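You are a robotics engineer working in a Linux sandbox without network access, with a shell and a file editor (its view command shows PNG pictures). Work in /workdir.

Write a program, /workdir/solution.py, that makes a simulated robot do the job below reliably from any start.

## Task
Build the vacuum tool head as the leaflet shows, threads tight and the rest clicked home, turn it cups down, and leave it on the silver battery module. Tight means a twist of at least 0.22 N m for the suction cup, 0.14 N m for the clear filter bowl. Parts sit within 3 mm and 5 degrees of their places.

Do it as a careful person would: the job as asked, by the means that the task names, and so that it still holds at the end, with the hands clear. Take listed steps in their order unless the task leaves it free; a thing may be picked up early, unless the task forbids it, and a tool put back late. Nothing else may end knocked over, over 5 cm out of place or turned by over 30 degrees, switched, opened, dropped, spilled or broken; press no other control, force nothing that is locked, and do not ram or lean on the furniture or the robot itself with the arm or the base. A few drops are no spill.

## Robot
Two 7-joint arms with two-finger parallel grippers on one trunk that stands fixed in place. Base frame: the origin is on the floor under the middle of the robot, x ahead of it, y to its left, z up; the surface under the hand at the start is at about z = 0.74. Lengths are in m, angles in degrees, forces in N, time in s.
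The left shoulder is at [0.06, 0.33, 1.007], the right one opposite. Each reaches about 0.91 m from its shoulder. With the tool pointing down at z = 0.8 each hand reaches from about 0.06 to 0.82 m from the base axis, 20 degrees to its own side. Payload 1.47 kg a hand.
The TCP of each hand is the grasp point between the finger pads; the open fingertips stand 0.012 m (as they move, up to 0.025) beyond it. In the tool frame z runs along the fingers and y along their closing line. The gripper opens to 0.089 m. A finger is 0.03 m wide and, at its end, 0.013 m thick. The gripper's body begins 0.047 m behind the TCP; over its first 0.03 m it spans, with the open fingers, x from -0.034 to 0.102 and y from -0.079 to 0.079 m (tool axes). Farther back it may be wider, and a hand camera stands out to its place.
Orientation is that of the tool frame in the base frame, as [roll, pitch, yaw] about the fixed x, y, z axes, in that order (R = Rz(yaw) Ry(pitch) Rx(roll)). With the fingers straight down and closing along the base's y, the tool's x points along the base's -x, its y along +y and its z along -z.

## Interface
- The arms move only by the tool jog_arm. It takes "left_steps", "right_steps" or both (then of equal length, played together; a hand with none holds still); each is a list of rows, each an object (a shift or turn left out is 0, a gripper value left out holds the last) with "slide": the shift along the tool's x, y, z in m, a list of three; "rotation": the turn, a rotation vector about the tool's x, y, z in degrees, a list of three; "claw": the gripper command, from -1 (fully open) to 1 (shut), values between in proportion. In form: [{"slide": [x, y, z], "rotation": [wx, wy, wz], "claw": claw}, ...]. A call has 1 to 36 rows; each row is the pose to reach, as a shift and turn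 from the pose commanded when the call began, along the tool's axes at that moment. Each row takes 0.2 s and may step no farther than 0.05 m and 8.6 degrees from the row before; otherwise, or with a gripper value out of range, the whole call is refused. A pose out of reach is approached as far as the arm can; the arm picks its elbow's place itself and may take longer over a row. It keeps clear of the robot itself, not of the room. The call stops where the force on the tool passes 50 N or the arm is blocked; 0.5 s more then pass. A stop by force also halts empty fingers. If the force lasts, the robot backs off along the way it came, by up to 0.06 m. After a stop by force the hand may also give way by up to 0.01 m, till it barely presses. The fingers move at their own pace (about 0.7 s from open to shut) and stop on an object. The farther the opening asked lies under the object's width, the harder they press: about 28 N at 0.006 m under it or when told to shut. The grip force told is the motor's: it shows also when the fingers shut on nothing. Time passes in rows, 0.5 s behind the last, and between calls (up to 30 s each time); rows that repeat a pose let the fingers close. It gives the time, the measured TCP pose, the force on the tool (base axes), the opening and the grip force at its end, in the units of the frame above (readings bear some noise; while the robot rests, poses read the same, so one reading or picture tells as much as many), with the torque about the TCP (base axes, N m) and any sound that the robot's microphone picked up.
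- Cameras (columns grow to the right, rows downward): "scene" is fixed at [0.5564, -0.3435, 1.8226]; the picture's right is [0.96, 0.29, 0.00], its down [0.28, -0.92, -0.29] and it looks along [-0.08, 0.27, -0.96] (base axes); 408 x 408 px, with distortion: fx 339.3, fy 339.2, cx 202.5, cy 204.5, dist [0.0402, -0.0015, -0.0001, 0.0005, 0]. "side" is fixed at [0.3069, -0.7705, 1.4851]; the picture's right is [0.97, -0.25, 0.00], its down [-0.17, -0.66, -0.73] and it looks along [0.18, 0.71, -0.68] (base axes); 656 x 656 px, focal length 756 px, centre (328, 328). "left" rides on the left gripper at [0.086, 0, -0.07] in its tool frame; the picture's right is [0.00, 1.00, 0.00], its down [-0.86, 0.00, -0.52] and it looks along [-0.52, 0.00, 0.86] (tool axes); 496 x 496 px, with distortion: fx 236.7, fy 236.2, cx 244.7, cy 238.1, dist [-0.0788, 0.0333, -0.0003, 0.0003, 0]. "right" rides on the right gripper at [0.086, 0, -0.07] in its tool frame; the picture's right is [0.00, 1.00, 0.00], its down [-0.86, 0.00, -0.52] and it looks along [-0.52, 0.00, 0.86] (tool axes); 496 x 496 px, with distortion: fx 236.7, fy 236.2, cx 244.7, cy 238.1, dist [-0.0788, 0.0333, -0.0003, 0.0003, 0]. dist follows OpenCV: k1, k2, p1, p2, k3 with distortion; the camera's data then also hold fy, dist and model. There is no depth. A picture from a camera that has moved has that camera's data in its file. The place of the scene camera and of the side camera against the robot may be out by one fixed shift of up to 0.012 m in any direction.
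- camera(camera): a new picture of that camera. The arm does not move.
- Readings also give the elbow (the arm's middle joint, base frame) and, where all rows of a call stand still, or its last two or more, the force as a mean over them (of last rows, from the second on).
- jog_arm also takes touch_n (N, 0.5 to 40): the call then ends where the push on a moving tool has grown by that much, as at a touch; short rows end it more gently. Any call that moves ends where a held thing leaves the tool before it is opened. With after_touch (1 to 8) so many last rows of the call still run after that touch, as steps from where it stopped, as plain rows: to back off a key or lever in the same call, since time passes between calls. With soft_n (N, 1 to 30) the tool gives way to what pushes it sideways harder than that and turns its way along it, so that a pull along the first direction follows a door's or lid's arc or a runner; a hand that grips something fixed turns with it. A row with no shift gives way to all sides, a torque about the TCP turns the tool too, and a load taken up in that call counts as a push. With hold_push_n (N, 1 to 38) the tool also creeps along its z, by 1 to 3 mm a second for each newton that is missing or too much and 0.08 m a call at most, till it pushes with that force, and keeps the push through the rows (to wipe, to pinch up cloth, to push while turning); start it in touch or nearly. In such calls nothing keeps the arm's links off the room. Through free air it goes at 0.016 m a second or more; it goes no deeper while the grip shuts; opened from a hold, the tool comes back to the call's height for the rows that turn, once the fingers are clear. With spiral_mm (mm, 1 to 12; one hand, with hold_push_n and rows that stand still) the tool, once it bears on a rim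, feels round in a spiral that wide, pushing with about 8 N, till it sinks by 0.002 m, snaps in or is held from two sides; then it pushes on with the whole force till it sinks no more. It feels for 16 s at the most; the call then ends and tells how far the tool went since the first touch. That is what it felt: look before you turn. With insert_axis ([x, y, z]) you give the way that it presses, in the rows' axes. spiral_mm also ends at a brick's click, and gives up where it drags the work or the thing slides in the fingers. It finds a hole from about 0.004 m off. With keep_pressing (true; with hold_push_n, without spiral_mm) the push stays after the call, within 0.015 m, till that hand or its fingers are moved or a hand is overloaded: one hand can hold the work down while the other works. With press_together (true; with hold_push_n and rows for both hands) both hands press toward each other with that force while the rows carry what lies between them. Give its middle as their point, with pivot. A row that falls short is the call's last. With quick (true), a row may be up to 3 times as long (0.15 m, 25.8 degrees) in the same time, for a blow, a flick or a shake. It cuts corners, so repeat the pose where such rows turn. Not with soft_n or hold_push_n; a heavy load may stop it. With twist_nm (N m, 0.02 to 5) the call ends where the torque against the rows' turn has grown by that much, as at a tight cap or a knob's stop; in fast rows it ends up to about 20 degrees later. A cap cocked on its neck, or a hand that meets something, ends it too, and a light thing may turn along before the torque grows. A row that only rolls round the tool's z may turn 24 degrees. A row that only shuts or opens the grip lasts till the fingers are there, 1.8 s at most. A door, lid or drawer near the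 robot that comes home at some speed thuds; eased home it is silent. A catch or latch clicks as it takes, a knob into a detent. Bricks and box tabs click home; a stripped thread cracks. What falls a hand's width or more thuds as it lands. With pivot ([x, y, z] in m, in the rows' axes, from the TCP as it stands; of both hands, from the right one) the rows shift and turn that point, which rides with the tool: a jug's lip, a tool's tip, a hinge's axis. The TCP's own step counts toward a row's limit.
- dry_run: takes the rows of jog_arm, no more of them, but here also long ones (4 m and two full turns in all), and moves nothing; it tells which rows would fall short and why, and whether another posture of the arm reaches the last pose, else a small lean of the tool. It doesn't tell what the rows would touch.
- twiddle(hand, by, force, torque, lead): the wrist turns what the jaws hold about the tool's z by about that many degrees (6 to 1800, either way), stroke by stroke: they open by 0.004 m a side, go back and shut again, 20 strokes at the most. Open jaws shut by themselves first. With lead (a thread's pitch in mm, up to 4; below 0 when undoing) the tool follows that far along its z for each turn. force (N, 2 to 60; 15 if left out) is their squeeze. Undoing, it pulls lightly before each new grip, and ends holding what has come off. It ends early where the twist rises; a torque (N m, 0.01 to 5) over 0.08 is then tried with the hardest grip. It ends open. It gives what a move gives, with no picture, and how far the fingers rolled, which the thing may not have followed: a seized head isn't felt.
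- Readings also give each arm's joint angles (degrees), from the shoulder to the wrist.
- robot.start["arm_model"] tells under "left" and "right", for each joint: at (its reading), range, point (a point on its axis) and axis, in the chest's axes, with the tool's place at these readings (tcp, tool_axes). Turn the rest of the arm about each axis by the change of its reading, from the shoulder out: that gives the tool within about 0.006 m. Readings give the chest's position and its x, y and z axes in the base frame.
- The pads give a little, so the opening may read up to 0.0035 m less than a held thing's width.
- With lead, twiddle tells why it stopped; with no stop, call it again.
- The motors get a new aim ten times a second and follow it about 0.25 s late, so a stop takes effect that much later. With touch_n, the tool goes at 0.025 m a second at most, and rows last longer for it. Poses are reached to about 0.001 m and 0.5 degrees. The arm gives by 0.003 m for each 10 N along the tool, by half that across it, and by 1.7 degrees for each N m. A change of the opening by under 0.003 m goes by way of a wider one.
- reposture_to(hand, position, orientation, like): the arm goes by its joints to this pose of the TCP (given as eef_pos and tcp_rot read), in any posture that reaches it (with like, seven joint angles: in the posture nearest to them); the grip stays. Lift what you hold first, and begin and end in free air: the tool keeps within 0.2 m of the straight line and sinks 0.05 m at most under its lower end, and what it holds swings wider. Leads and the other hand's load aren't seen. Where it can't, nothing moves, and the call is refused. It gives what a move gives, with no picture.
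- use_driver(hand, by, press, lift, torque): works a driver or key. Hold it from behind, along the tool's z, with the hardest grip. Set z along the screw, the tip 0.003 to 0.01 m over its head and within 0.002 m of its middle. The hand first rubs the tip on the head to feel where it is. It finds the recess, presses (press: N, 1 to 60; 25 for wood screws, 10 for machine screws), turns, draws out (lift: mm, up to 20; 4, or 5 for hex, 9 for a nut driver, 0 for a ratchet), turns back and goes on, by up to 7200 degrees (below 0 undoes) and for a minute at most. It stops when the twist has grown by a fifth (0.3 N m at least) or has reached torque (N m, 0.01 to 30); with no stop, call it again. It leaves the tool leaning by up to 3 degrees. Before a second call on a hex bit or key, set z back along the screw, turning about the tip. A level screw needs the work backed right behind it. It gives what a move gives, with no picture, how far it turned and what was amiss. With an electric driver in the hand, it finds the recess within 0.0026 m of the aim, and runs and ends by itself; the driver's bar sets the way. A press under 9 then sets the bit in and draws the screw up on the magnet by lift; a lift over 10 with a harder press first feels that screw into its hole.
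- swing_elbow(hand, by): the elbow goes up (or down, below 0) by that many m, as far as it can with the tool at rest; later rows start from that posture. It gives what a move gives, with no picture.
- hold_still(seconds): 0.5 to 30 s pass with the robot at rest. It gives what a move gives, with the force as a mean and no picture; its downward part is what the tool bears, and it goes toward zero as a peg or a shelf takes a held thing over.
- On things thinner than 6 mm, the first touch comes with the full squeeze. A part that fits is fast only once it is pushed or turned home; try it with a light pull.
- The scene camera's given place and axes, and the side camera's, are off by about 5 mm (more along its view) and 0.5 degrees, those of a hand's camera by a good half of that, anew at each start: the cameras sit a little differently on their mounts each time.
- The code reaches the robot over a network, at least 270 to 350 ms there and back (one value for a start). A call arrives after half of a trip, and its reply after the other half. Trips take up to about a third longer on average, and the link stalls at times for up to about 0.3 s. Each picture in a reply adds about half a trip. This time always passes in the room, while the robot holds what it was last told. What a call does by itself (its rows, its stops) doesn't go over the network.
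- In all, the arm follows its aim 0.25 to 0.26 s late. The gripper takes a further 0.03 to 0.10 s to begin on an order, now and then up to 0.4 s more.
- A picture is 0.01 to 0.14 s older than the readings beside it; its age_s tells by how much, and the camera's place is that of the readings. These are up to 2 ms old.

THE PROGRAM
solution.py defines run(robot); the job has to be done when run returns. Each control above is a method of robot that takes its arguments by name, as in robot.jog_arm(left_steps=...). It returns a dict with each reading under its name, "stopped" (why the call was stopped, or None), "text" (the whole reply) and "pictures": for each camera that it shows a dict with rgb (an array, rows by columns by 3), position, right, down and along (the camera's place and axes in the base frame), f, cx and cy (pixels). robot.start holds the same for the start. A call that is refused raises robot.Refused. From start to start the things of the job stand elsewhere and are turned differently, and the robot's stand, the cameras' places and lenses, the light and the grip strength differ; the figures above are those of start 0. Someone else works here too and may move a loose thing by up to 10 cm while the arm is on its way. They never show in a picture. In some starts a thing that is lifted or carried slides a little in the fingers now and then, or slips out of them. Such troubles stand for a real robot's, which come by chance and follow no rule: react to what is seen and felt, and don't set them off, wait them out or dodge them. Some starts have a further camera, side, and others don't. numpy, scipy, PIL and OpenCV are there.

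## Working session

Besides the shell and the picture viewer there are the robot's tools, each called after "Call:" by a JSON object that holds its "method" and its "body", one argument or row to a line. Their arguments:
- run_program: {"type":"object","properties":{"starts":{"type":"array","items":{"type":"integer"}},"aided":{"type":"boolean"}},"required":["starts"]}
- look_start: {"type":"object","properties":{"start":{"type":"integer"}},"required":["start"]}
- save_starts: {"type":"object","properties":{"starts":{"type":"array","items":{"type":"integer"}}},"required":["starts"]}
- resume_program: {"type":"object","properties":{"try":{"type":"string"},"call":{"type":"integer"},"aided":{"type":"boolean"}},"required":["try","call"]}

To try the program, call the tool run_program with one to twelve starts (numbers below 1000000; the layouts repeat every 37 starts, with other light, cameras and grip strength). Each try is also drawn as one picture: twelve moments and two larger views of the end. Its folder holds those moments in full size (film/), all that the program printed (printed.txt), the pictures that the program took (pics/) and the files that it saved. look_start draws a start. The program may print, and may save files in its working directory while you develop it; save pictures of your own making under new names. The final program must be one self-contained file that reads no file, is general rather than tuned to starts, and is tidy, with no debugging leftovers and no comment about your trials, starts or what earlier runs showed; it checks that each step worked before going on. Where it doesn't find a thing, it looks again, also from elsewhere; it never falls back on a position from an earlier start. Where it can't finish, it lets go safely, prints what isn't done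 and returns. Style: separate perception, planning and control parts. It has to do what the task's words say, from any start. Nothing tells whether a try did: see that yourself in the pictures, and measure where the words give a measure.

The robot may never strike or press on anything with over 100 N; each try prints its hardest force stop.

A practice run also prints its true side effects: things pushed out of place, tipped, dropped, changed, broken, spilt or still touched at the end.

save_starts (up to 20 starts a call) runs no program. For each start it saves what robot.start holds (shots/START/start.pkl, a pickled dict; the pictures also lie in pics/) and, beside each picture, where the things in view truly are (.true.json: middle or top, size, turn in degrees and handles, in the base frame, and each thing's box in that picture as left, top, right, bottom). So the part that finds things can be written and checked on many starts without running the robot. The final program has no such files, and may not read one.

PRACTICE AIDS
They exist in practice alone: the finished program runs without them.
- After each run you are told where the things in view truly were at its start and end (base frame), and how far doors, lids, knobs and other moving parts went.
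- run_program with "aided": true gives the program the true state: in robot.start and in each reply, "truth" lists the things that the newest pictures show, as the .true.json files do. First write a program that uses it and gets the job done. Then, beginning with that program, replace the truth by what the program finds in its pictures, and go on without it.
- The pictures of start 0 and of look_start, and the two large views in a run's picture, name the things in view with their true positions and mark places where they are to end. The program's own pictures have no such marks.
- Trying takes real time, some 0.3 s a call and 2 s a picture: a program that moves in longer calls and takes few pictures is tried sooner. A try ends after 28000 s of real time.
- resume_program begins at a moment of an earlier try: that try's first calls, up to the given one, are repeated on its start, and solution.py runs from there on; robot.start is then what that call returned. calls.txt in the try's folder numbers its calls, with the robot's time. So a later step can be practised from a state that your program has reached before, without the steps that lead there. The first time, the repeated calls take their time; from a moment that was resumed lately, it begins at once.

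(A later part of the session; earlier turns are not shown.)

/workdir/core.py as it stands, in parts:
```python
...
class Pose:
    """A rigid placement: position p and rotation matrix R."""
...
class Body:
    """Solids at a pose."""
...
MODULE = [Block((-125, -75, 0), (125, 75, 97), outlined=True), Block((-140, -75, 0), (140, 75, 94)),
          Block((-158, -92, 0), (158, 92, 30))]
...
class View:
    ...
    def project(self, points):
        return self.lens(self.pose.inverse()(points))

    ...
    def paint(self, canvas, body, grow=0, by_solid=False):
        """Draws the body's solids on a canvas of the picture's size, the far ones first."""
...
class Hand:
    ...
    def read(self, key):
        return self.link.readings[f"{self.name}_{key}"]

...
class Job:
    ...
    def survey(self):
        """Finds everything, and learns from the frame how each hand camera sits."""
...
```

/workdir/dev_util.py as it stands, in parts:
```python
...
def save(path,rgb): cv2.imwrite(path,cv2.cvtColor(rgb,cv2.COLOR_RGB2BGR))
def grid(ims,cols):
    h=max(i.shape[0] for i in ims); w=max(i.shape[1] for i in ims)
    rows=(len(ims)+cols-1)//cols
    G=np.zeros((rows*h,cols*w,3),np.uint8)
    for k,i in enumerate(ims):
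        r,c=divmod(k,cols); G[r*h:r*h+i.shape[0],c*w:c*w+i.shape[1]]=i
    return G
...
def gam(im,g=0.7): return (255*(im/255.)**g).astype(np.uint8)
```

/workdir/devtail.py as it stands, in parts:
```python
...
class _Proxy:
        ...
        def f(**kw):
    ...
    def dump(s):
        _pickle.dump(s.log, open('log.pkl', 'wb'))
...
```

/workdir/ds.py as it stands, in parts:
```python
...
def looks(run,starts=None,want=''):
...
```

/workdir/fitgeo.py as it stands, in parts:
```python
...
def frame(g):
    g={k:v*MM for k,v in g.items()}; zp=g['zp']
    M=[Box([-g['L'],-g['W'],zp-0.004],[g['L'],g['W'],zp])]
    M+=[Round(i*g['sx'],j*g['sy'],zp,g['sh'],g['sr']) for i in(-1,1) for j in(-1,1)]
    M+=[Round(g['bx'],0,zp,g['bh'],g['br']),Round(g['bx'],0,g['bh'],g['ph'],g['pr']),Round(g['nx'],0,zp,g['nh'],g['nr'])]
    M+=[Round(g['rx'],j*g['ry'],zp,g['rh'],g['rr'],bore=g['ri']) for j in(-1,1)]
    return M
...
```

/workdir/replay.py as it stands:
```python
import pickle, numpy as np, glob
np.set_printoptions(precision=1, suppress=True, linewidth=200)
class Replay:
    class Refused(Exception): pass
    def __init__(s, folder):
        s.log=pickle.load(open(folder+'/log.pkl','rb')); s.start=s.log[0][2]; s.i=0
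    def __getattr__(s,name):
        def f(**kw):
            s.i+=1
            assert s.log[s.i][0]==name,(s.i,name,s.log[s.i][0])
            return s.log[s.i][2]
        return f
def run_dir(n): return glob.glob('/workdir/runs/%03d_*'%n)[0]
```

```bash
cd /workdir && sed -n 331,620p src/g_job.py; cat ds.py build.sh devtail.py ed.py
```

```text
            seat.height = float(np.clip(self.grip.height - 1.5, seat.home, seat.home + seat.thread))
        else:
            seat.height = self.start_thread(seat) if seat.thread else self.push_on(seat)
        self.release()
        if not self.confirm(seat):
            seat.height = None
            raise Setback(f"the {seat.kind.name} does not sit in its place")

    # ---------------------------------------------------------------- tightening

    def close_on(self, hand, grasp, opening):
        """Brings the open fingers around something on the frame, looking at the frame on the way."""
        scene = self.scene
        on_frame = scene.frame.inverse()(grasp.p)
        hand.travel(grasp.shifted(UP * max(HOVER, BENCH_Z + 0.135 - grasp.p[2])), opening)
        scene.track_frame(hand.look(), [self.other(hand).body])
        hand.descend(Pose(scene.frame(on_frame), grasp.R), max(0.035, BENCH_Z + 0.13 - grasp.p[2]))

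    def screw_down(self, seat, way, **pressing):
        """Runs the part down stroke by stroke, then turns it slowly till the wrist feels its torque."""
        hand, kind, arc = way.hand, seat.kind, way.arc[0] - way.arc[1]
        start, first_height, lead = hand.aim, seat.height, kind.pitch / MM / 360
        snug, slips = False, 0
        for _ in range(45):
            hand.grasp(kind.width)
            to_go = (seat.height - seat.home) / lead
            if snug and slips > 1:
                stopped = hand.wrench(kind.torque * (1 + TORQUE_MARGIN) / 2, kind.pitch)
            elif snug:
                stopped = hand.roll(min(arc, 45), 1.5, kind.pitch, twist_nm=kind.torque * TORQUE_MARGIN, **pressing)
            else:
                stopped = hand.roll(arc, 22 if to_go > arc + 450 else 5, kind.pitch, twist_nm=0.1, **pressing)
            turned = wrap(tool_yaw(start) - tool_yaw(hand.pose) - 150) + 150
            note('stroke %.0f to go %.0f snug %s stopped %s' % (turned, to_go, snug, bool(stopped)), hand.read('wrist_force'), hand.read('wrist_torque'), 'z %.1f' % (hand.pose.p[2] * 1000), self.link.sounds.strip())  # DEV
            seat.height = max(seat.home, seat.height - turned * lead)
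            hand.set_opening(kind.width + RELEASE_PLAY)
            if stopped and "torque" not in stopped:
                raise Setback(f"the hand was stopped while it turned the {kind.name}")
            if stopped and snug:
                if to_go > 270:
                    raise Setback(f"the {kind.name} jams on its thread")
                seat.height = seat.home
                return
            slips += snug and to_go < 270
            snug = bool(stopped)
            hand.wind_back(start.shifted(UP * (seat.height - first_height) * MM), turned)
        raise Setback(f"the {kind.name} does not get tight")

    def tighten_alone(self, seat):
        """Tightens a part near the frame's middle; the hand's own push keeps the frame from turning."""
        way = self.choose(lone_strokes(self.scene.on_seat(seat), self.hands, self.scene.obstacles()))
        if way is None:
            raise Setback(f"there is no room to turn the {seat.kind.name}")
        note('TIGHTEN', seat.kind.name, way.hand.name, way.arc)  # DEV
        self.close_on(way.hand, way.pose, seat.kind.width + RELEASE_PLAY)
        self.screw_down(seat, way, hold_push_n=9)
        way.hand.rise()

    def tighten_held(self, seat):
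        """Tightens a part while the other hand holds the frame by a cup at its far end."""
        scene = self.scene
        anchors = [scene.on_seat(other) for other in scene.seats if other.kind is CUP and other.at[0] != seat.at[0]]
        hold = self.choose(holds(scene.on_seat(seat), anchors, self.hands, scene.obstacles()))
        if hold is None:
            raise Setback(f"the hands cannot both get at the frame to tighten the {seat.kind.name}")
        holder, turner, planned = hold.hand, hold.stroke.hand, scene.frame
        note('TIGHTEN', seat.kind.name, seat.at, turner.name, hold.stroke.arc, hold.pose.p * 1000, tool_yaw(hold.pose), hold.pose.R[:, 2], hold.cost)  # DEV
        self.close_on(holder, hold.pose, CUP.width + PICK_PLAY)
        holder.grasp(CUP.width)
        grasp = Pose((scene.frame @ planned.inverse())(hold.stroke.pose.p), hold.stroke.pose.R)
        self.close_on(turner, grasp, seat.kind.width + RELEASE_PLAY)
        self.screw_down(seat, hold.stroke)
        holder.set_opening(CUP.width + PICK_PLAY)
        turner.rise()
        holder.rise()

    def tighten(self, seat):
        if seat.kind is CUP:
            self.tighten_held(seat)
        else:
            self.tighten_alone(seat)
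        if not self.confirm(seat):
            raise Setback(f"the {seat.kind.name} is not fully down")
        seat.tight = True

    # ---------------------------------------------------------------- turning the head over

    def lift_by_bowl(self, height):
        """Takes the head by its bowl, closing along the frame so that its weight cannot swing it."""
        scene, hand = self.scene, self.left
        bowl = scene.on_seat(scene.seat_of(BOWL))
        for each in self.hands:
            each.unwind()
        self.close_on(hand, grasp_pose(BOWL, bowl.pose.p, wrap(2 * scene.frame.yaw + 180) / 2), BOWL.width + 0.008)
        hand.grasp(BOWL.width)
        self.grip = Grip(hand, HEAD_BY_BOWL, BOWL.width, hand.pose.inverse() @ scene.frame)
        hand.carry(hand.aim.shifted(UP * height))

    def bring_frame_near(self):
        """Moves the frame closer if a stud is at the very end of the arms' reach."""
        scene = self.scene
        if not self.grip and stud_reach(scene.frame, self.hands) > 0.02:
            return
        loose = [part.body for part in scene.parts]
        place = handier_place(scene.frame, self.hands, scene.bench, loose + [Body(MODULE, scene.module)])
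        note('SHIFT FRAME', scene.frame.p, place and place.p)  # DEV
        if place is not None:
            if not self.grip:
                self.lift_by_bowl(0.015)
            self.stand_head(place, 0.015)
            scene.track_frame(self.left.look())

    def close_on_flange(self, hand, frame, yaw):
        """Looks at the head's top side, feels for the hoses beside the flange, and shuts the fingers there."""
        def facing(depth):
            return frame @ Pose(UP * depth, turn("z", yaw))

        fit = fit_head([hand.look()], frame)
        note('head', frame.change_to(fit.pose) * [1000, 1000, 1000, 57.3, 57.3, 57.3], '%.2f' % fit.support, fit.count)  # DEV
        if fit.support < 0.45:
            raise Setback("the head's flange is not where it should be")
        frame = fit.pose
        hand.carry(facing(-0.05))
        touched = hand.feel_to(facing(0), force=3, step=0.002)
        note('touched', touched, (frame.inverse() @ hand.pose).p * 1000)  # DEV
        if frame.inverse()(hand.pose.p)[2] < -0.016:
            raise Setback("the fingers met something at the flange")
        hand.move(hand.aim @ Pose(-UP * 0.005))
        hand.grasp(FLANGE.width)
        self.grip = Grip(hand, FLANGE, FLANGE.width, hand.pose.inverse() @ frame)

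    def hand_over(self):
        """Turns the head on its side in front of the robot, where the right hand takes it by its flange."""
        giver, taker, grip = self.left, self.right, self.grip
        upright = tool_pose(handover_point(self.scene.bench), 0)
        sideways = Pose(upright.p, turn("x", -90) @ upright.R)
        if giver.pose.R[2, 2] < -0.9:
            giver.carry(upright.shifted(-upright.R @ grip.held.p * [1, 1, 0]))
        giver.carry(sideways.shifted(-sideways.R @ grip.held.p))
        grip.check()
        facing = Pose(grip.pose.p, turn("x", 90) @ upright.R)
        taker.carry(facing @ Pose(-UP * 0.12), FLANGE.width + 0.022)
        self.hook(None, 'sideways')  # DEV
        grip.check()
        self.close_on_flange(taker, grip.pose, 180 * round((grip.pose.inverse() @ facing).yaw / 180 - 0.5) + 90)
        giver.withdraw()
        giver.park()
        taker.carry(upright)

    def lift_by_flange(self):
        """Takes the head where it stands cups down."""
        scene = self.scene
        poses = [scene.frame @ Pose(-UP * 0.12, turn("z", yaw)) for yaw in (90, -90)]
        way = (self.choose(approaches(self.right, poses, FULL_OPENING, scene.obstacles()))
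               or self.choose(approaches(self.left, poses, FULL_OPENING, scene.obstacles())))
        if way is None:
            raise Setback("the head cannot be reached")
        way.hand.travel(way.pose, FLANGE.width + 0.022)
        self.close_on_flange(way.hand, scene.frame, (scene.frame.inverse() @ way.pose).yaw)
        way.hand.carry(Pose((*way.hand.aim.p[:2], HANDOVER_Z), way.hand.aim.R))

    def stand_head(self, frame, over=0.03):
        """Carries the head to over a pose of its frame, lowers it till it touches, and lets go."""
        grip, hand = self.grip, self.grip.hand
        resting = frame @ grip.held.inverse()
        hand.carry(Pose((*resting.p[:2], max(resting.p[2] + over, hand.aim.p[2])), resting.R))
        grip.check()
        touched = hand.feel_to(resting.shifted(-UP * 0.02), force=5, step=0.002)
        grip.check()
        note('stood', touched, (hand.pose.p - resting.p) * 1000)  # DEV
        if not touched or hand.pose.p[2] > resting.p[2] + 0.02:
            raise Setback("the head has not come to stand")
        self.scene.frame, self.grip = frame, None
        hand.set_opening(grip.width + 0.008)
        hand.carry(hand.aim.shifted(UP * 0.1))

    def cups_down_at(self, foot):
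        """The pose of the frame when the held head stands on a point, lined up with the module."""
        yaw = self.grip.pose.yaw + wrap(2 * (self.scene.module.yaw - self.grip.pose.yaw)) / 2
        return Pose(foot + UP * HEAD_HEIGHT, turn("z", yaw)) @ TURNED_OVER

    def deliver(self):
        """Turns the head cups down and stands it on the module, going on from wherever it is."""
        scene = self.scene
        if not self.grip:
            if scene.cups_down:
                self.lift_by_flange()
            else:
                self.inspect()
                if scene.next_seat:
                    raise Setback(f"the {scene.next_seat.kind.name} is no longer on the frame")
                self.lift_by_bowl(0.12)
            self.hook(None, 'lifted')  # DEV
        if self.grip.kind is HEAD_BY_BOWL:
            self.hand_over()
        hand, on_bench = self.grip.hand, np.r_[handover_point(scene.bench)[:2], BENCH_Z]
        self.hook(None, 'turned')  # DEV
        self.stand_head(self.cups_down_at(scene.module(UP * MODULE_HEIGHT) if hand is self.right else on_bench))
        fit = fit_head([hand.look()], scene.frame)
        note('stands', scene.frame.change_to(fit.pose) * [1000, 1000, 1000, 57.3, 57.3, 57.3], '%.2f' % fit.support, fit.count)  # DEV
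        if fit.support < 0.5:
            raise Setback("the head does not stand where it was put")
        scene.frame = fit.pose

    # ---------------------------------------------------------------- the sequence

    def undone(self):
        """What is left to do, in words."""
        seats = self.scene.seats
        left = [f"fit the {seat.kind.name} at {seat.at}" for seat in seats if not seat.height]
        left += [f"tighten the {seat.kind.name} at {seat.at}" for seat in seats if seat.thread and not seat.tight]
        if left or self.grip or not self.scene.delivered:
            left.append("stand the head on the module")
        return left

    def advance(self):
        """Does the first step that is not yet done. Screwed parts of one kind are all started before any is tightened."""
        scene = self.scene
        if not scene.bench:
            return self.survey()
        empty, slack = scene.next_seat, scene.slack_seat
        if not empty and not slack:
            return self.deliver()
        if scene.seat_of(BOWL).tight:
            self.bring_frame_near()
        if slack and (not empty or scene.seats.index(empty) > scene.seats.index(slack) and empty.kind is not slack.kind):
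            return self.tighten(slack)
        return self.fit_part(empty)

    def clear_hands(self):
        """Gets the empty hands clear, and puts down a loose part that is still held."""
        if self.grip and not self.grip.is_kept:
            self.grip = None
        for hand in self.hands:
            if not (self.grip and self.grip.hand is hand):
                hand.withdraw()
        if self.grip and self.grip.kind in KINDS:
            self.set_down(self.scene.frame.p, [self.grip.hand])

    def do(self):
        """Works step by step; after a setback, clears the hands and looks again before going on."""
        setbacks = 0
        for _ in range(MOST_STEPS):
            try:
                if setbacks:
                    self.clear_hands()
                    if self.scene.bench and not self.grip:
                        self.look_again()
                if not self.undone():
                    return
                self.advance()
                self.failed, setbacks = [], 0
            except Setback as setback:
                note('SETBACK', setback); tr(self.link.robot, '', fallen=True)  # DEV
                self.failed += [self.latest] if self.latest else []
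                setbacks += 1
                if setbacks == TRIES:
                    raise
                print(f"Trying again, as {setback}.")

    def leave(self):
        """Puts down whatever is held and takes the hands away."""
        self.clear_hands()
        if self.grip:
            on_module = self.scene.module(UP * MODULE_HEIGHT)
            self.stand_head(self.scene.frame if self.grip.kind is HEAD_BY_BOWL else self.cups_down_at(on_module))
        for hand in self.hands:
            hand.park()


def run(robot):
    job = Job(robot)
    for stage in (job.do, job.leave):
        try:
            stage()
        except Setback as reason:
            print(f"Giving up, as {reason}.")
    undone = job.undone()
    print(f"Not done: {'; '.join(undone)}." if undone else "The head is built and stands on the module.")
"""looks(run) -> list of dict(start,n,hand,who,view,truth,kind,notes)"""
import pickle,glob,re,os,numpy as np
import core
from core import *
from replay import Replay
np.set_printoptions(precision=2, suppress=True, linewidth=200)
def mounts(d):
    f=d+'/mounts.pkl'
    if not os.path.exists(f):
        import importlib
        j=(importlib.import_module('core3') if int(d[5:8])<=21 else importlib.import_module("core4") if int(d[5:8])==22 else importlib.import_module("core5") if int(d[5:8])==23 else importlib.import_module("core6") if int(d[5:8])==25 else core).Job(Replay(d)); j.survey()
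        pickle.dump({h.name:(h.mount.pose.p,h.mount.pose.R) for h in j.hands},open(f,'wb'))
    return {k:Mount(Pose(*v)) for k,v in pickle.load(open(f,'rb')).items()}
def looks(run,starts=None,want=''):
    for d in sorted(glob.glob('runs/%03d_start*'%run)):
        st=int(d.split('start')[-1])
        if starts and st not in starts: continue
        M=mounts(d); L=[x for x in pickle.load(open(d+'/log.pkl','rb')) if x[0]!='dry_run']
        lines=[l for l in open(d+'/trace.txt').read().split('\n') if ' dry_run ' not in l]; kind=None; bal={'left':BENCH_RGB,'right':BENCH_RGB}; last=L[0][2]
        for i,l in enumerate(lines):
            if '# TAKE' in l: kind=[k for k in KINDS if k.name in l][0]
            m=re.match(r'(\d+) (\w) (\w+) (\S+)',l)
            if not m: continue
            n=int(m[1]); r=L[n][2]
            if m[3]!='camera': last=r; continue
            h=L[n][1]['camera']
            if h not in M: continue
            pic=r['pictures'][h]; b=bench_colour(pic['rgb']); bal[h]=bal[h] if b is None else b
            if want not in m[4]: continue
            notes=[]
            for l2 in lines[i+1:]:
                if '#' not in l2: break
                notes.append(l2.strip())
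            yield dict(start=st,n=n,hand=h,who=m[4],view=View(pic,M[h],bal[h],last[h+'_opening']),truth=r.get('truth',[]),kind=kind,notes=notes,last=last,pic=pic)
#!/bin/bash
# build.sh [experiment file]: src -> core.py (no DEV lines); solution.py = src + experiment + dev harness
cd /workdir; cat src/[a-g]_*.py > _dev.py; grep -v '# DEV$' _dev.py > core.py; cat _dev.py $1 devtail.py > solution.py; python3 -m py_compile solution.py


# ---- development harness
import pickle as _pickle, time as _time, traceback as _tb, sys as _sys
np.set_printoptions(precision=2, suppress=True, linewidth=200)
class _Proxy:
    def __init__(s, robot):
        s._r = robot; s.start = robot.start; s.log = [('start', {}, robot.start)]; s.Refused = robot.Refused; s.out = open('trace.txt', 'w'); s.n = 0
    def __getattr__(s, name):
        def f(**kw):
            who = [fr.name for fr in _tb.extract_stack()[:-1] if fr.name not in ('call', 'play', 'follow', 'experiment', 'f', 'run', '<module>', '_run_code', '_run_module_as_main', '_main', 'attempt', 'do', 'build')]
            r = getattr(s._r, name)(**kw)
            if name != 'dry_run': s.n += 1
            s.log.append((name, kw, r))
            h = kw.get('hand') or kw.get('camera') or ('left' if 'left_steps' in kw else 'right')
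            txt = '%d %s %s %s %s' % (s.n, h[0], name, '>'.join(who[-3:]), {k: v for k, v in kw.items() if k not in ('hand', 'camera', 'left_steps', 'right_steps', 'position', 'orientation', 'like')} or '')
            if name == 'dry_run':
                if 'short' in r['text']: s.note('dry', r['text'][:200])
                return r
            if h + '_eef_pos' in r:
                ex = [l[:230] for l in r['text'].split('\n') if not l.startswith(('clock', 'left_', 'right_', 'chest', 'left j', 'right j', 'stops so', 'stopped in'))]
                txt += ' t=%.0f p%s r%s F%s T%s o%.1f g%.0f %s' % (r['clock'], np.array(r[h + '_eef_pos']) * 1000, r[h + '_tcp_rot'], np.round(r.get(h + '_mean force', r[h + '_wrist_force']), 1), r[h + '_wrist_torque'], r[h + '_opening'] * 1000, r[h + '_grip_force'], ' | '.join(ex) + ' ' + str(r['stopped'] or '')[:70])
            s.out.write(txt + '\n'); s.out.flush()
            return r
        return f
    def note(s, *a):
        t = '   # ' + ' '.join(str(x) for x in a); s.out.write(t + '\n'); s.out.flush()
    def dump(s):
        _pickle.dump(s.log, open('log.pkl', 'wb'))
_main = globals().get('experiment') or run
def run(robot):
    global note
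    p = _Proxy(robot); note = p.note
    try: _main(p)
    finally:
        p.dump(); print('cpu %.0f' % _time.process_time())
def tr(robot,*names,near=None,fallen=False):
    r=next((x[2] for x in robot.log[::-1] if 'truth' in x[2]),{}); out=[]
    for t in r.get('truth',[]):
        if fallen and not (t.get('tilt') or 'frame' in t['name']): continue
        if any(n in t['name'] for n in names) and (near is None or apart(t.get('centre',t.get('top')),near)<0.13): out.append('%s %s y%s t%s %s'%(t['name'].split()[-1],t.get('centre'),t['yaw'],t.get('tilt'),t.get('foot_top_z')))
    note(*out)
def sub(fn, old, new, count=1):
    p = '/workdir/src/' + fn; s = open(p).read()
    assert s.count(old) >= 1, ('missing', fn, old[:80])
    assert count != 1 or s.count(old) == 1, ('ambiguous', fn, old[:80])
    open(p, 'w').write(s.replace(old, new))
def between(fn, first, upto, new):
    """Replaces the text from first up to (not including) upto."""
    p = '/workdir/src/' + fn; s = open(p).read()
    assert s.count(first) == 1, ('first', s.count(first), first)
    a = s.index(first); b = s.index(upto, a + 1) if upto else len(s)
    open(p, 'w').write(s[:a] + new + s[b:])
A, B, C, D, E, F, G = 'a_geometry.py b_models.py c_perception.py d_planning.py e_control.py f_scene.py g_job.py'.split()
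```

```bash
cd /workdir && export OMP_NUM_THREADS=1 OPENBLAS_NUM_THREADS=1; grep -n "TAKE\|seen \|SETBACK\|found\|examined" runs/025_start56/trace.txt | cut -c1-200 | sed -n 1,70p; cat t_pics.py; cat runs/025_start56/printed.txt | head -20
```

```text
35:   # found suction cup [456.48 360.98 758.  ] 1.00 [0. 0. 1.]
36:   # found yellow ejector [398.07  45.61 757.5 ] 1.00 [0. 0. 1.]
37:   # found suction cup [576.13 297.22 758.  ] 1.00 [0. 0. 1.]
38:   # found suction cup [683.44  98.31 758.  ] 1.00 [0. 0. 1.]
39:   # found suction cup [560.43 210.67 758.  ] 0.99 [0. 0. 1.]
40:   # found black silencer [ 693.82 -146.91  752.01] 0.99 [0. 0. 1.]
41:   # found white filter [652.18  15.11 752.01] 0.93 [0. 0. 1.]
42:   # found orange tipped sensor [588.16   7.05 758.  ] 0.91 [0. 0. 1.]
43:   # found orange tipped sensor [ 463.35 -126.64  758.  ] 0.89 [0. 0. 1.]
44:   # found red spacer [402.47 161.99 760.01] 0.89 [0. 0. 1.]
45:   # found red spacer [584.77  65.58 760.01] 0.89 [0. 0. 1.]
46:   # found clear filter bowl [590.7  -85.97 759.01] 0.88 [0. 0. 1.]
47:   # found red spacer [586.29 -31.92 760.01] 0.88 [0. 0. 1.]
48:   # found red spacer [633.   216.39 760.01] 0.83 [0. 0. 1.]
49:   # TAKE white filter right [652.18  15.11 740.01] yaw 30 z [ 0.  0. -1.] cost 0.15
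53:   # seen [-0.21 -0.9 ] 0.80
70:   # TAKE clear filter bowl right [590.7  -85.97 740.01] yaw 55 z [ 0.  0. -1.] cost 0.25
74:   # seen [ 0.67 -0.29] 0.89
149:   # TAKE yellow ejector right [398.07  45.61 740.  ] yaw 18 z [ 0.  0. -1.] cost 0.17
154:   # seen [ 0.18 -0.53] 1.00
173:   # TAKE black silencer right [ 693.82 -146.91  740.01] yaw 16 z [ 0.  0. -1.] cost 0.25
177:   # seen [ 0.12 -0.8 ] 1.00
196:   # TAKE orange tipped sensor right [588.16   7.05 740.  ] yaw 73 z [ 0.  0. -1.] cost 0.20
200:   # seen [ 0.28 -0.24] 0.91
220:   # TAKE orange tipped sensor right [ 463.35 -126.64  740.  ] yaw 127 z [ 0.  0. -1.] cost 0.90
224:   # seen [-3.64  5.91] 0.25
225:   # SETBACK the orange tipped sensor is not where it was
256:   # found suction cup [576.01 297.21 758.  ] 1.00 [0. 0. 1.]
257:   # found suction cup [683.57  97.95 758.  ] 1.00 [0. 0. 1.]
258:   # found suction cup [456.12 360.97 758.  ] 1.00 [0. 0. 1.]
259:   # found suction cup [560.4  210.38 758.  ] 1.00 [0. 0. 1.]
260:   # found red spacer [402.74 162.21 760.01] 0.90 [0. 0. 1.]
261:   # found red spacer [584.73  65.65 760.01] 0.89 [0. 0. 1.]
262:   # found red spacer [633.12 216.21 760.01] 0.83 [0. 0. 1.]
263:   # found orange tipped sensor [ 463.49 -126.01  758.  ] 0.83 [0. 0. 1.]
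264:   # found red spacer [585.92 -32.25 760.01] 0.81 [0. 0. 1.]
265:   # TAKE orange tipped sensor left [ 463.49 -126.01  740.  ] yaw 102 z [ 0.  0. -1.] cost 1.46
269:   # seen [-1.26  7.22] 0.29
270:   # SETBACK the orange tipped sensor is not where it was
299:   # found suction cup [456.42 361.01 758.  ] 1.00 [0. 0. 1.]
300:   # found suction cup [683.41  98.36 758.  ] 1.00 [0. 0. 1.]
301:   # found suction cup [576.17 297.29 758.  ] 1.00 [0. 0. 1.]
302:   # found suction cup [560.39 210.71 758.  ] 0.99 [0. 0. 1.]
303:   # found red spacer [402.45 162.09 760.01] 0.90 [0. 0. 1.]
304:   # found red spacer [584.85  65.61 760.01] 0.89 [0. 0. 1.]
305:   # found orange tipped sensor [ 463.44 -126.73  758.  ] 0.87 [0. 0. 1.]
306:   # found red spacer [586.27 -32.08 760.01] 0.87 [0. 0. 1.]
307:   # found red spacer [633.09 216.42 760.01] 0.82 [0. 0. 1.]
310:   # TAKE orange tipped sensor right [ 463.44 -126.73  740.  ] yaw 127 z [ 0.  0. -1.] cost 1.15
315:   # seen [-3.65  5.91] 0.27
316:   # SETBACK the orange tipped sensor is not where it was
347:   # found suction cup [576.11 297.15 758.  ] 1.00 [0. 0. 1.]
348:   # found suction cup [683.68  97.88 758.  ] 1.00 [0. 0. 1.]
349:   # found suction cup [560.42 210.36 758.  ] 1.00 [0. 0. 1.]
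350:   # found suction cup [456.2  360.88 758.  ] 1.00 [0. 0. 1.]
351:   # found red spacer [402.81 162.1  760.01] 0.90 [0. 0. 1.]
352:   # found red spacer [584.71  65.44 760.01] 0.89 [0. 0. 1.]
353:   # found red spacer [633.22 216.14 760.01] 0.86 [0. 0. 1.]
354:   # found orange tipped sensor [ 463.57 -126.25  758.  ] 0.82 [0. 0. 1.]
355:   # found red spacer [585.96 -32.41 760.01] 0.76 [0. 0. 1.]
356:   # TAKE orange tipped sensor left [ 463.57 -126.25  740.  ] yaw 102 z [ 0.  0. -1.] cost 1.51
360:   # seen [-1.35  6.97] 0.27
361:   # SETBACK the orange tipped sensor is not where it was
392:   # found suction cup [456.47 360.98 758.  ] 1.00 [0. 0. 1.]
393:   # found suction cup [683.55  98.41 758.  ] 1.00 [0. 0. 1.]
394:   # found suction cup [576.19 297.3  758.  ] 0.99 [0. 0. 1.]
395:   # found suction cup [560.52 210.76 758.  ] 0.99 [0. 0. 1.]
396:   # found red spacer [584.82  65.74 760.01] 0.89 [0. 0. 1.]
397:   # found red spacer [402.64 162.15 760.01] 0.88 [0. 0. 1.]
398:   # found red spacer [586.3  -32.01 760.01] 0.88 [0. 0. 1.]
import pickle,sys
from dev_util import *
# usage: RUN START n1 n2 ... [full]  (call numbers) ; crops around the fingers
L=[x for x in pickle.load(open('runs/%03d_start%s/log.pkl'%(int(sys.argv[1]),sys.argv[2]),'rb')) if x[0]!='dry_run']
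full='full' in sys.argv
ims=[]
for n in [a for a in sys.argv[3:] if a.isdigit()]:
    im=list(L[int(n)][2]['pictures'].values())[0]['rgb']
    im=im.copy() if full else cv2.resize(im[150:350,145:345],None,fx=2,fy=2,interpolation=cv2.INTER_CUBIC)
    im=gam(im,0.8); cv2.putText(im,n,(5,20),0,.7,(255,255,0),2); ims.append(im)
save('v/a.png',grid(ims,min(3 if full else 4,len(ims))))
Trying again, as the orange tipped sensor is not where it was.
Trying again, as the orange tipped sensor is not where it was.
Trying again, as the orange tipped sensor is not where it was.
Trying again, as the orange tipped sensor is not where it was.
Trying again, as the orange tipped sensor is not where it was.
Giving up, as the orange tipped sensor is not where it was.
Not done: fit the orange tipped sensor at (9, 37); fit the red spacer at (-82, -34); fit the red spacer at (-82, 34); fit the red spacer at (82, -34); fit the red spacer at (82, 34); fit the suction cup at (-82, -34); fit the suction cup at (-82, 34); fit the suction cup at (82, -34); fit the suction cup at (82, 34); tighten the suction cup at (-82, -34); tighten the suction cup at (-82, 34); tighten the suction cup at (82, -34); tighten the suction cup at (82, 34); stand the head on the module.
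cpu 72
```

```bash
cd /workdir && export OMP_NUM_THREADS=1 OPENBLAS_NUM_THREADS=1; cat dev_util.py | head -40; cat > t_56.py <<'EOF'
from ds import *
from dev_util import *
import importlib
d='runs/025_start56'
j=importlib.import_module('core6').Job(Replay(d)); j.survey()
sc=j.scene
print('module',sc.module.p,sc.module.yaw,'frame',sc.frame.p,sc.frame.yaw)
pickle.dump((sc.module.p,sc.module.R,sc.frame.p,sc.frame.R),open('v/56.pkl','wb'))
ims=[]
for L in looks(25,[56],'take'):
    if L['n'] not in (160,185): continue
    v=L['view']
    print([ (t['name'],t.get('centre') or t.get('top'),t.get('size'),t['yaw']) for t in L['truth'] if 'module' in t['name'] or 'nest' in t['name']])
    im=gam(L['pic']['rgb'].copy(),0.7)
    m=v.paint(np.zeros_like(v.labels),Body(MODULE,Pose(sc.module.p,sc.module.R)),by_solid=True)
    im=cv2.resize(im,None,fx=2,fy=2)
    for s in MODULE:
        hull=cv2.convexHull(np.rint(v.project(Pose(sc.module.p,sc.module.R)(s.corners))*2).astype(np.int32)); cv2.polylines(im,[hull],True,(255,0,255),1)
    ims.append(im)
save('v/a.png',grid(ims,2))
EOF
python t_56.py
```

```text
import pickle, json, numpy as np, cv2
def load(n): return pickle.load(open(f'/workdir/shots/{n}/start.pkl','rb'))
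def truth(n,c='scene'): return json.load(open(f'/workdir/shots/{n}/pics/000_{c}.true.json'))['things']
def save(path,rgb): cv2.imwrite(path,cv2.cvtColor(rgb,cv2.COLOR_RGB2BGR))
def grid(ims,cols):
    h=max(i.shape[0] for i in ims); w=max(i.shape[1] for i in ims)
    rows=(len(ims)+cols-1)//cols
    G=np.zeros((rows*h,cols*w,3),np.uint8)
    for k,i in enumerate(ims):
        r,c=divmod(k,cols); G[r*h:r*h+i.shape[0],c*w:c*w+i.shape[1]]=i
    return G
def Kd(p):
    K=np.array([[p['f'],0,p['cx']],[0,p.get('fy',p['f']),p['cy']],[0,0,1.]]); return K,np.array(p.get('dist',[0]*5),float)
def Rc(p): return np.array([p['right'],p['down'],p['along']],float)
def ray(p,uv):
    K,d=Kd(p); n=cv2.undistortPoints(np.array(uv,float).reshape(-1,1,2),K,d).reshape(-1,2)
    r=np.c_[n,np.ones(len(n))]@Rc(p); return r/np.linalg.norm(r,axis=1,keepdims=True)
def onz(p,uv,z):
    r=ray(p,uv); o=np.array(p['position']); return o+r*((z-o[2])/r[:,2])[:,None]
def proj(p,X):
    K,d=Kd(p); Xc=(np.array(X,float).reshape(-1,3)-p['position'])@Rc(p).T
    return cv2.projectPoints(Xc,np.zeros(3),np.zeros(3),K,d)[0].reshape(-1,2)
def tri(obs):
    A=np.zeros((3,3));b=np.zeros(3)
    for p,uv in obs:
        r=ray(p,uv)[0]; M=np.eye(3)-np.outer(r,r); A+=M; b+=M@np.array(p['position'])
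    return np.linalg.solve(A,b)
def pk(f):
    r=pickle.load(open(f,'rb')); return list(r['pictures'].values())[0]
def crop_at(p,X,half=0.03,n=240):
    """virtual upright pinhole view centred on X"""
    o=np.array(p['position']); a=np.array(X)-o; d=np.linalg.norm(a); a/=d
    r=np.cross(a,[0,0,1.]); r/=np.linalg.norm(r); dn=np.cross(a,r)
    g=(np.arange(n)-n/2+.5)*2*half/n
    P=np.array(X)+g[None,:,None]*r+g[:,None,None]*dn
    uv=proj(p,P.reshape(-1,3)).reshape(n,n,2).astype(np.float32)
    return cv2.remap(p['rgb'],uv[...,0],uv[...,1],cv2.INTER_CUBIC)
def gam(im,g=0.7): return (255*(im/255.)**g).astype(np.uint8)
module [ 0.56 -0.3   0.74] 90.14617830746563 frame [0.49 0.03 0.74] -89.88286935490447
[('silver battery module', [0.56, -0.3, 0.837], [0.25, 0.15], -90.0)]
[('silver battery module', [0.56, -0.3, 0.837], [0.25, 0.15], -90.0)]
```

View /workdir/v/a.png

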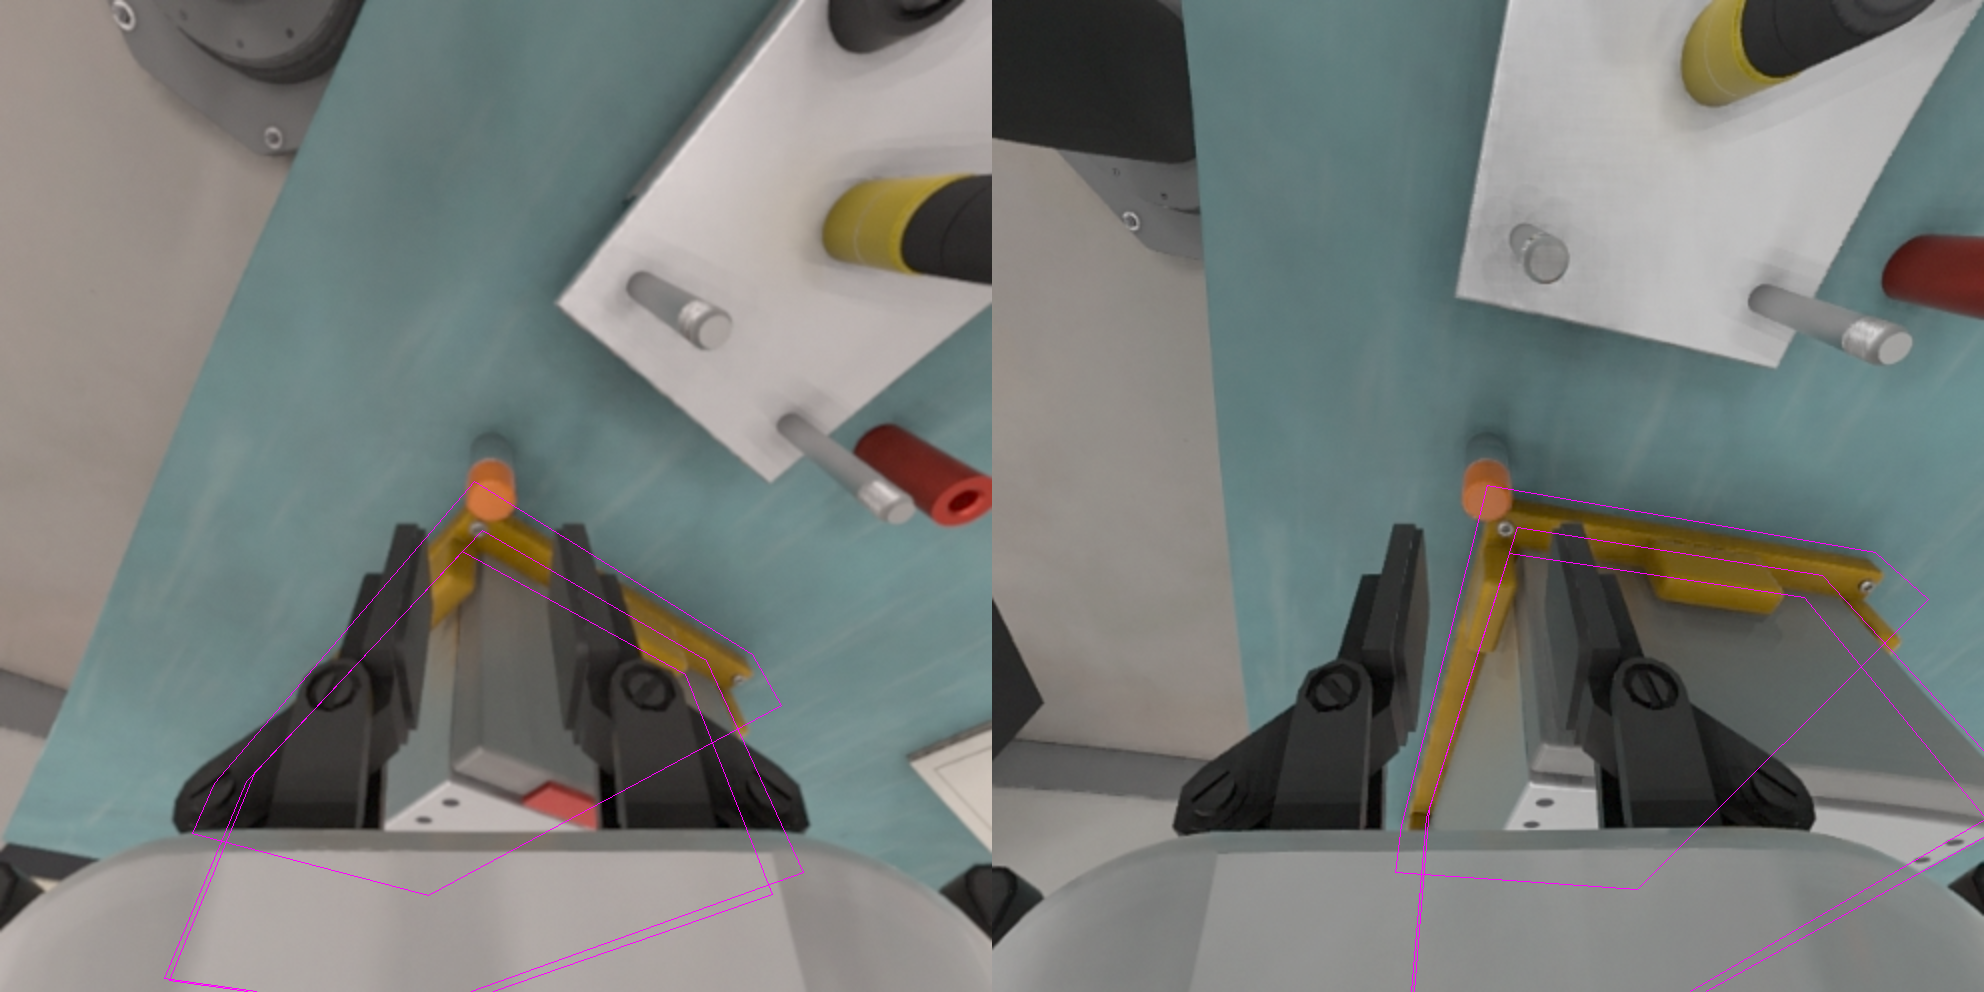

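```bash
cd /workdir && export OMP_NUM_THREADS=1 OPENBLAS_NUM_THREADS=1; cat > t_stat.py <<'EOF'
import glob,re,sys,collections,numpy as np
runs=[int(a) for a in sys.argv[1:]]
S=collections.defaultdict(list)
for r in runs:
  for d in sorted(glob.glob('runs/%03d_start*'%r)):
    kind=None; who=''; n=0
    try: lines=open(d+'/trace.txt').read().split('\n')
    except: continue
    for l in lines:
        m=re.match(r'(\d+) \w (\w+) (\S+)',l)
        if m: who=m[3]; n=int(m[1])
        if '# TAKE' in l: kind=l.split('TAKE ')[1].split(' left')[0].split(' right')[0]
        tag=(d[5:8]+'/'+d.split('start')[1],n)
        if '# in hand' in l: S['hand '+kind].append((float(l.split()[-2]),tag))
        if '# seen' in l: S['seen '+kind].append((float(l.split()[-1]),tag))
        if '# sits' in l:
            k=l.split('sits ')[1].split(' [')[0]; c=int(l.split()[-1])
            if c>60: S[('inspect ' if 'inspect' in who else 'sits ')+k].append((float(l.split()[-2]),tag))
        if '# frame' in l: S['frame'].append((float(l.split()[-2]),tag))
        if '# head' in l: S['head'].append((float(l.split()[-2]),tag))
        if '# stands' in l: S['stands'].append((float(l.split()[-2]),tag))
        if '# calibrated' in l: S['calib'].append((float(l.split()[-1]),tag))
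for k in sorted(S):
    v=sorted(S[k]); print('%-30s n=%4d med %.2f low:'%(k,len(v),v[len(v)//2][0]),' '.join('%.2f(%s:%d)'%(a,*b) for a,b in v[:5]))
EOF
python t_stat.py 22 23 25
```

```text
Traceback (most recent call last):
  File "/workdir/t_stat.py", line 19, in <module>
    if '# frame' in l: S['frame'].append((float(l.split()[-2]),tag))
                                          ~~~~~^^^^^^^^^^^^^^^
ValueError: could not convert string to float: '[0.767,'
```

```bash
cd /workdir && sed -i "s/if '# frame' in l:/if '# frame [' in l and ' y' not in l:/" t_stat.py && python t_stat.py 22 23 25
```

```text
calib                          n=  72 med 0.91 low: 0.87(025/58:22) 0.88(025/52:23) 0.88(022/3:27) 0.88(025/48:32) 0.88(023/3:30)
frame                          n=1206 med 0.87 low: 0.18(023/6:328) 0.23(022/17:296) 0.32(023/12:286) 0.33(025/55:506) 0.36(025/48:283)
hand black silencer            n=  31 med 0.70 low: 0.60(023/5:303) 0.60(025/58:176) 0.65(025/48:146) 0.66(025/53:140) 0.66(025/61:156)
hand clear filter bowl         n=  33 med 0.69 low: 0.53(022/8:57) 0.57(023/8:61) 0.58(023/0:55) 0.59(025/61:66) 0.60(022/33:57)
hand orange tipped sensor      n=  60 med 0.80 low: 0.66(025/60:182) 0.68(025/63:162) 0.70(025/56:149) 0.71(023/7:343) 0.72(023/0:149)
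hand red spacer                n= 115 med 0.98 low: 0.27(025/59:180) 0.34(025/55:257) 0.35(025/58:330) 0.73(025/58:273) 0.82(025/58:405)
hand suction cup               n= 108 med 0.76 low: 0.28(023/2:384) 0.62(025/52:341) 0.63(022/33:369) 0.63(025/52:267) 0.63(025/62:318)
hand white filter              n=  36 med 0.73 low: 0.27(025/55:75) 0.61(023/8:43) 0.64(025/60:40) 0.66(025/61:51) 0.67(025/48:41)
hand yellow ejector            n=  30 med 0.71 low: 0.58(025/58:161) 0.60(025/52:131) 0.61(022/33:139) 0.63(022/20:123) 0.64(022/10:111)
head                           n=  21 med 0.83 low: 0.75(025/38:721) 0.76(025/63:697) 0.78(025/61:667) 0.79(022/10:685) 0.80(025/60:673)
inspect black silencer         n=  22 med 0.94 low: 0.85(025/58:396) 0.86(025/52:651) 0.87(025/58:321) 0.87(025/61:648) 0.88(025/53:639)
inspect clear filter bowl      n=  22 med 0.73 low: 0.67(025/38:702) 0.68(025/61:648) 0.70(025/55:801) 0.70(025/60:655) 0.71(025/52:330)
inspect orange tipped sensor   n=  39 med 0.88 low: 0.75(025/52:651) 0.80(025/58:321) 0.82(025/52:651) 0.82(025/55:801) 0.82(025/61:648)
inspect red spacer             n=  51 med 1.00 low: 0.77(025/58:815) 0.81(025/61:648) 0.83(025/58:321) 0.83(025/59:656) 0.84(025/58:396)
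inspect suction cup            n=  46 med 0.92 low: 0.78(025/58:815) 0.79(025/52:651) 0.79(025/52:651) 0.87(025/58:815) 0.87(025/58:815)
inspect white filter           n=   1 med 0.84 low: 0.84(025/58:80)
inspect yellow ejector         n=  20 med 0.89 low: 0.68(025/53:639) 0.68(025/61:648) 0.69(025/58:815) 0.76(025/38:702) 0.76(025/60:655)
seen black silencer            n=  41 med 1.00 low: 0.72(023/0:127) 0.82(023/8:176) 0.83(025/58:171) 0.87(023/5:241) 0.89(025/52:143)
seen clear filter bowl         n=  42 med 0.86 low: 0.00(025/58:56) 0.73(025/58:83) 0.75(022/8:51) 0.75(022/9:50) 0.75(025/52:54)
seen orange tipped sensor      n=  83 med 0.93 low: 0.24(025/56:264) 0.25(025/56:160) 0.27(025/56:211) 0.27(025/56:236) 0.29(025/56:185)
seen red spacer                n= 146 med 0.85 low: 0.58(022/6:262) 0.58(023/6:282) 0.59(023/20:318) 0.59(023/9:273) 0.60(025/38:235)
seen suction cup               n= 142 med 0.97 low: 0.00(022/6:309) 0.00(023/12:335) 0.02(025/52:306) 0.31(023/2:378) 0.60(023/2:258)
seen white filter              n=  53 med 0.72 low: 0.00(022/7:30) 0.11(022/7:98) 0.49(023/9:56) 0.52(023/20:59) 0.56(023/0:33)
seen yellow ejector            n=  47 med 1.00 low: 0.92(023/20:170) 0.94(022/9:268) 0.94(023/0:109) 0.96(022/9:249) 0.98(025/48:113)
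sits black silencer            n=  30 med 0.94 low: 0.82(025/52:155) 0.83(025/58:182) 0.86(023/0:140) 0.86(025/60:145) 0.86(025/61:163)
sits clear filter bowl         n=  68 med 0.75 low: 0.20(022/8:166) 0.21(022/8:126) 0.21(022/8:144) 0.23(022/8:105) 0.24(022/8:87)
sits orange tipped sensor      n=  60 med 0.89 low: 0.49(023/7:284) 0.78(023/0:155) 0.78(025/48:189) 0.79(025/53:177) 0.80(022/6:210)
sits red spacer                n= 111 med 0.96 low: 0.83(025/58:281) 0.86(025/58:413) 0.87(022/10:221) 0.88(025/38:231) 0.89(023/8:513)
sits suction cup               n= 205 med 0.92 low: 0.17(023/2:375) 0.77(023/6:642) 0.77(025/52:572) 0.78(025/58:515) 0.80(025/61:427)
sits white filter              n=  50 med 0.84 low: 0.39(022/3:144) 0.40(022/11:111) 0.40(023/3:68) 0.41(022/3:105) 0.41(023/3:87)
sits yellow ejector            n=  31 med 0.86 low: 0.80(023/2:141) 0.80(025/59:125) 0.82(023/14:256) 0.82(025/52:140) 0.82(025/61:148)
stands                         n=  20 med 0.89 low: 0.82(022/10:702) 0.82(025/59:693) 0.83(023/0:709) 0.84(025/48:682) 0.84(025/58:852)
```

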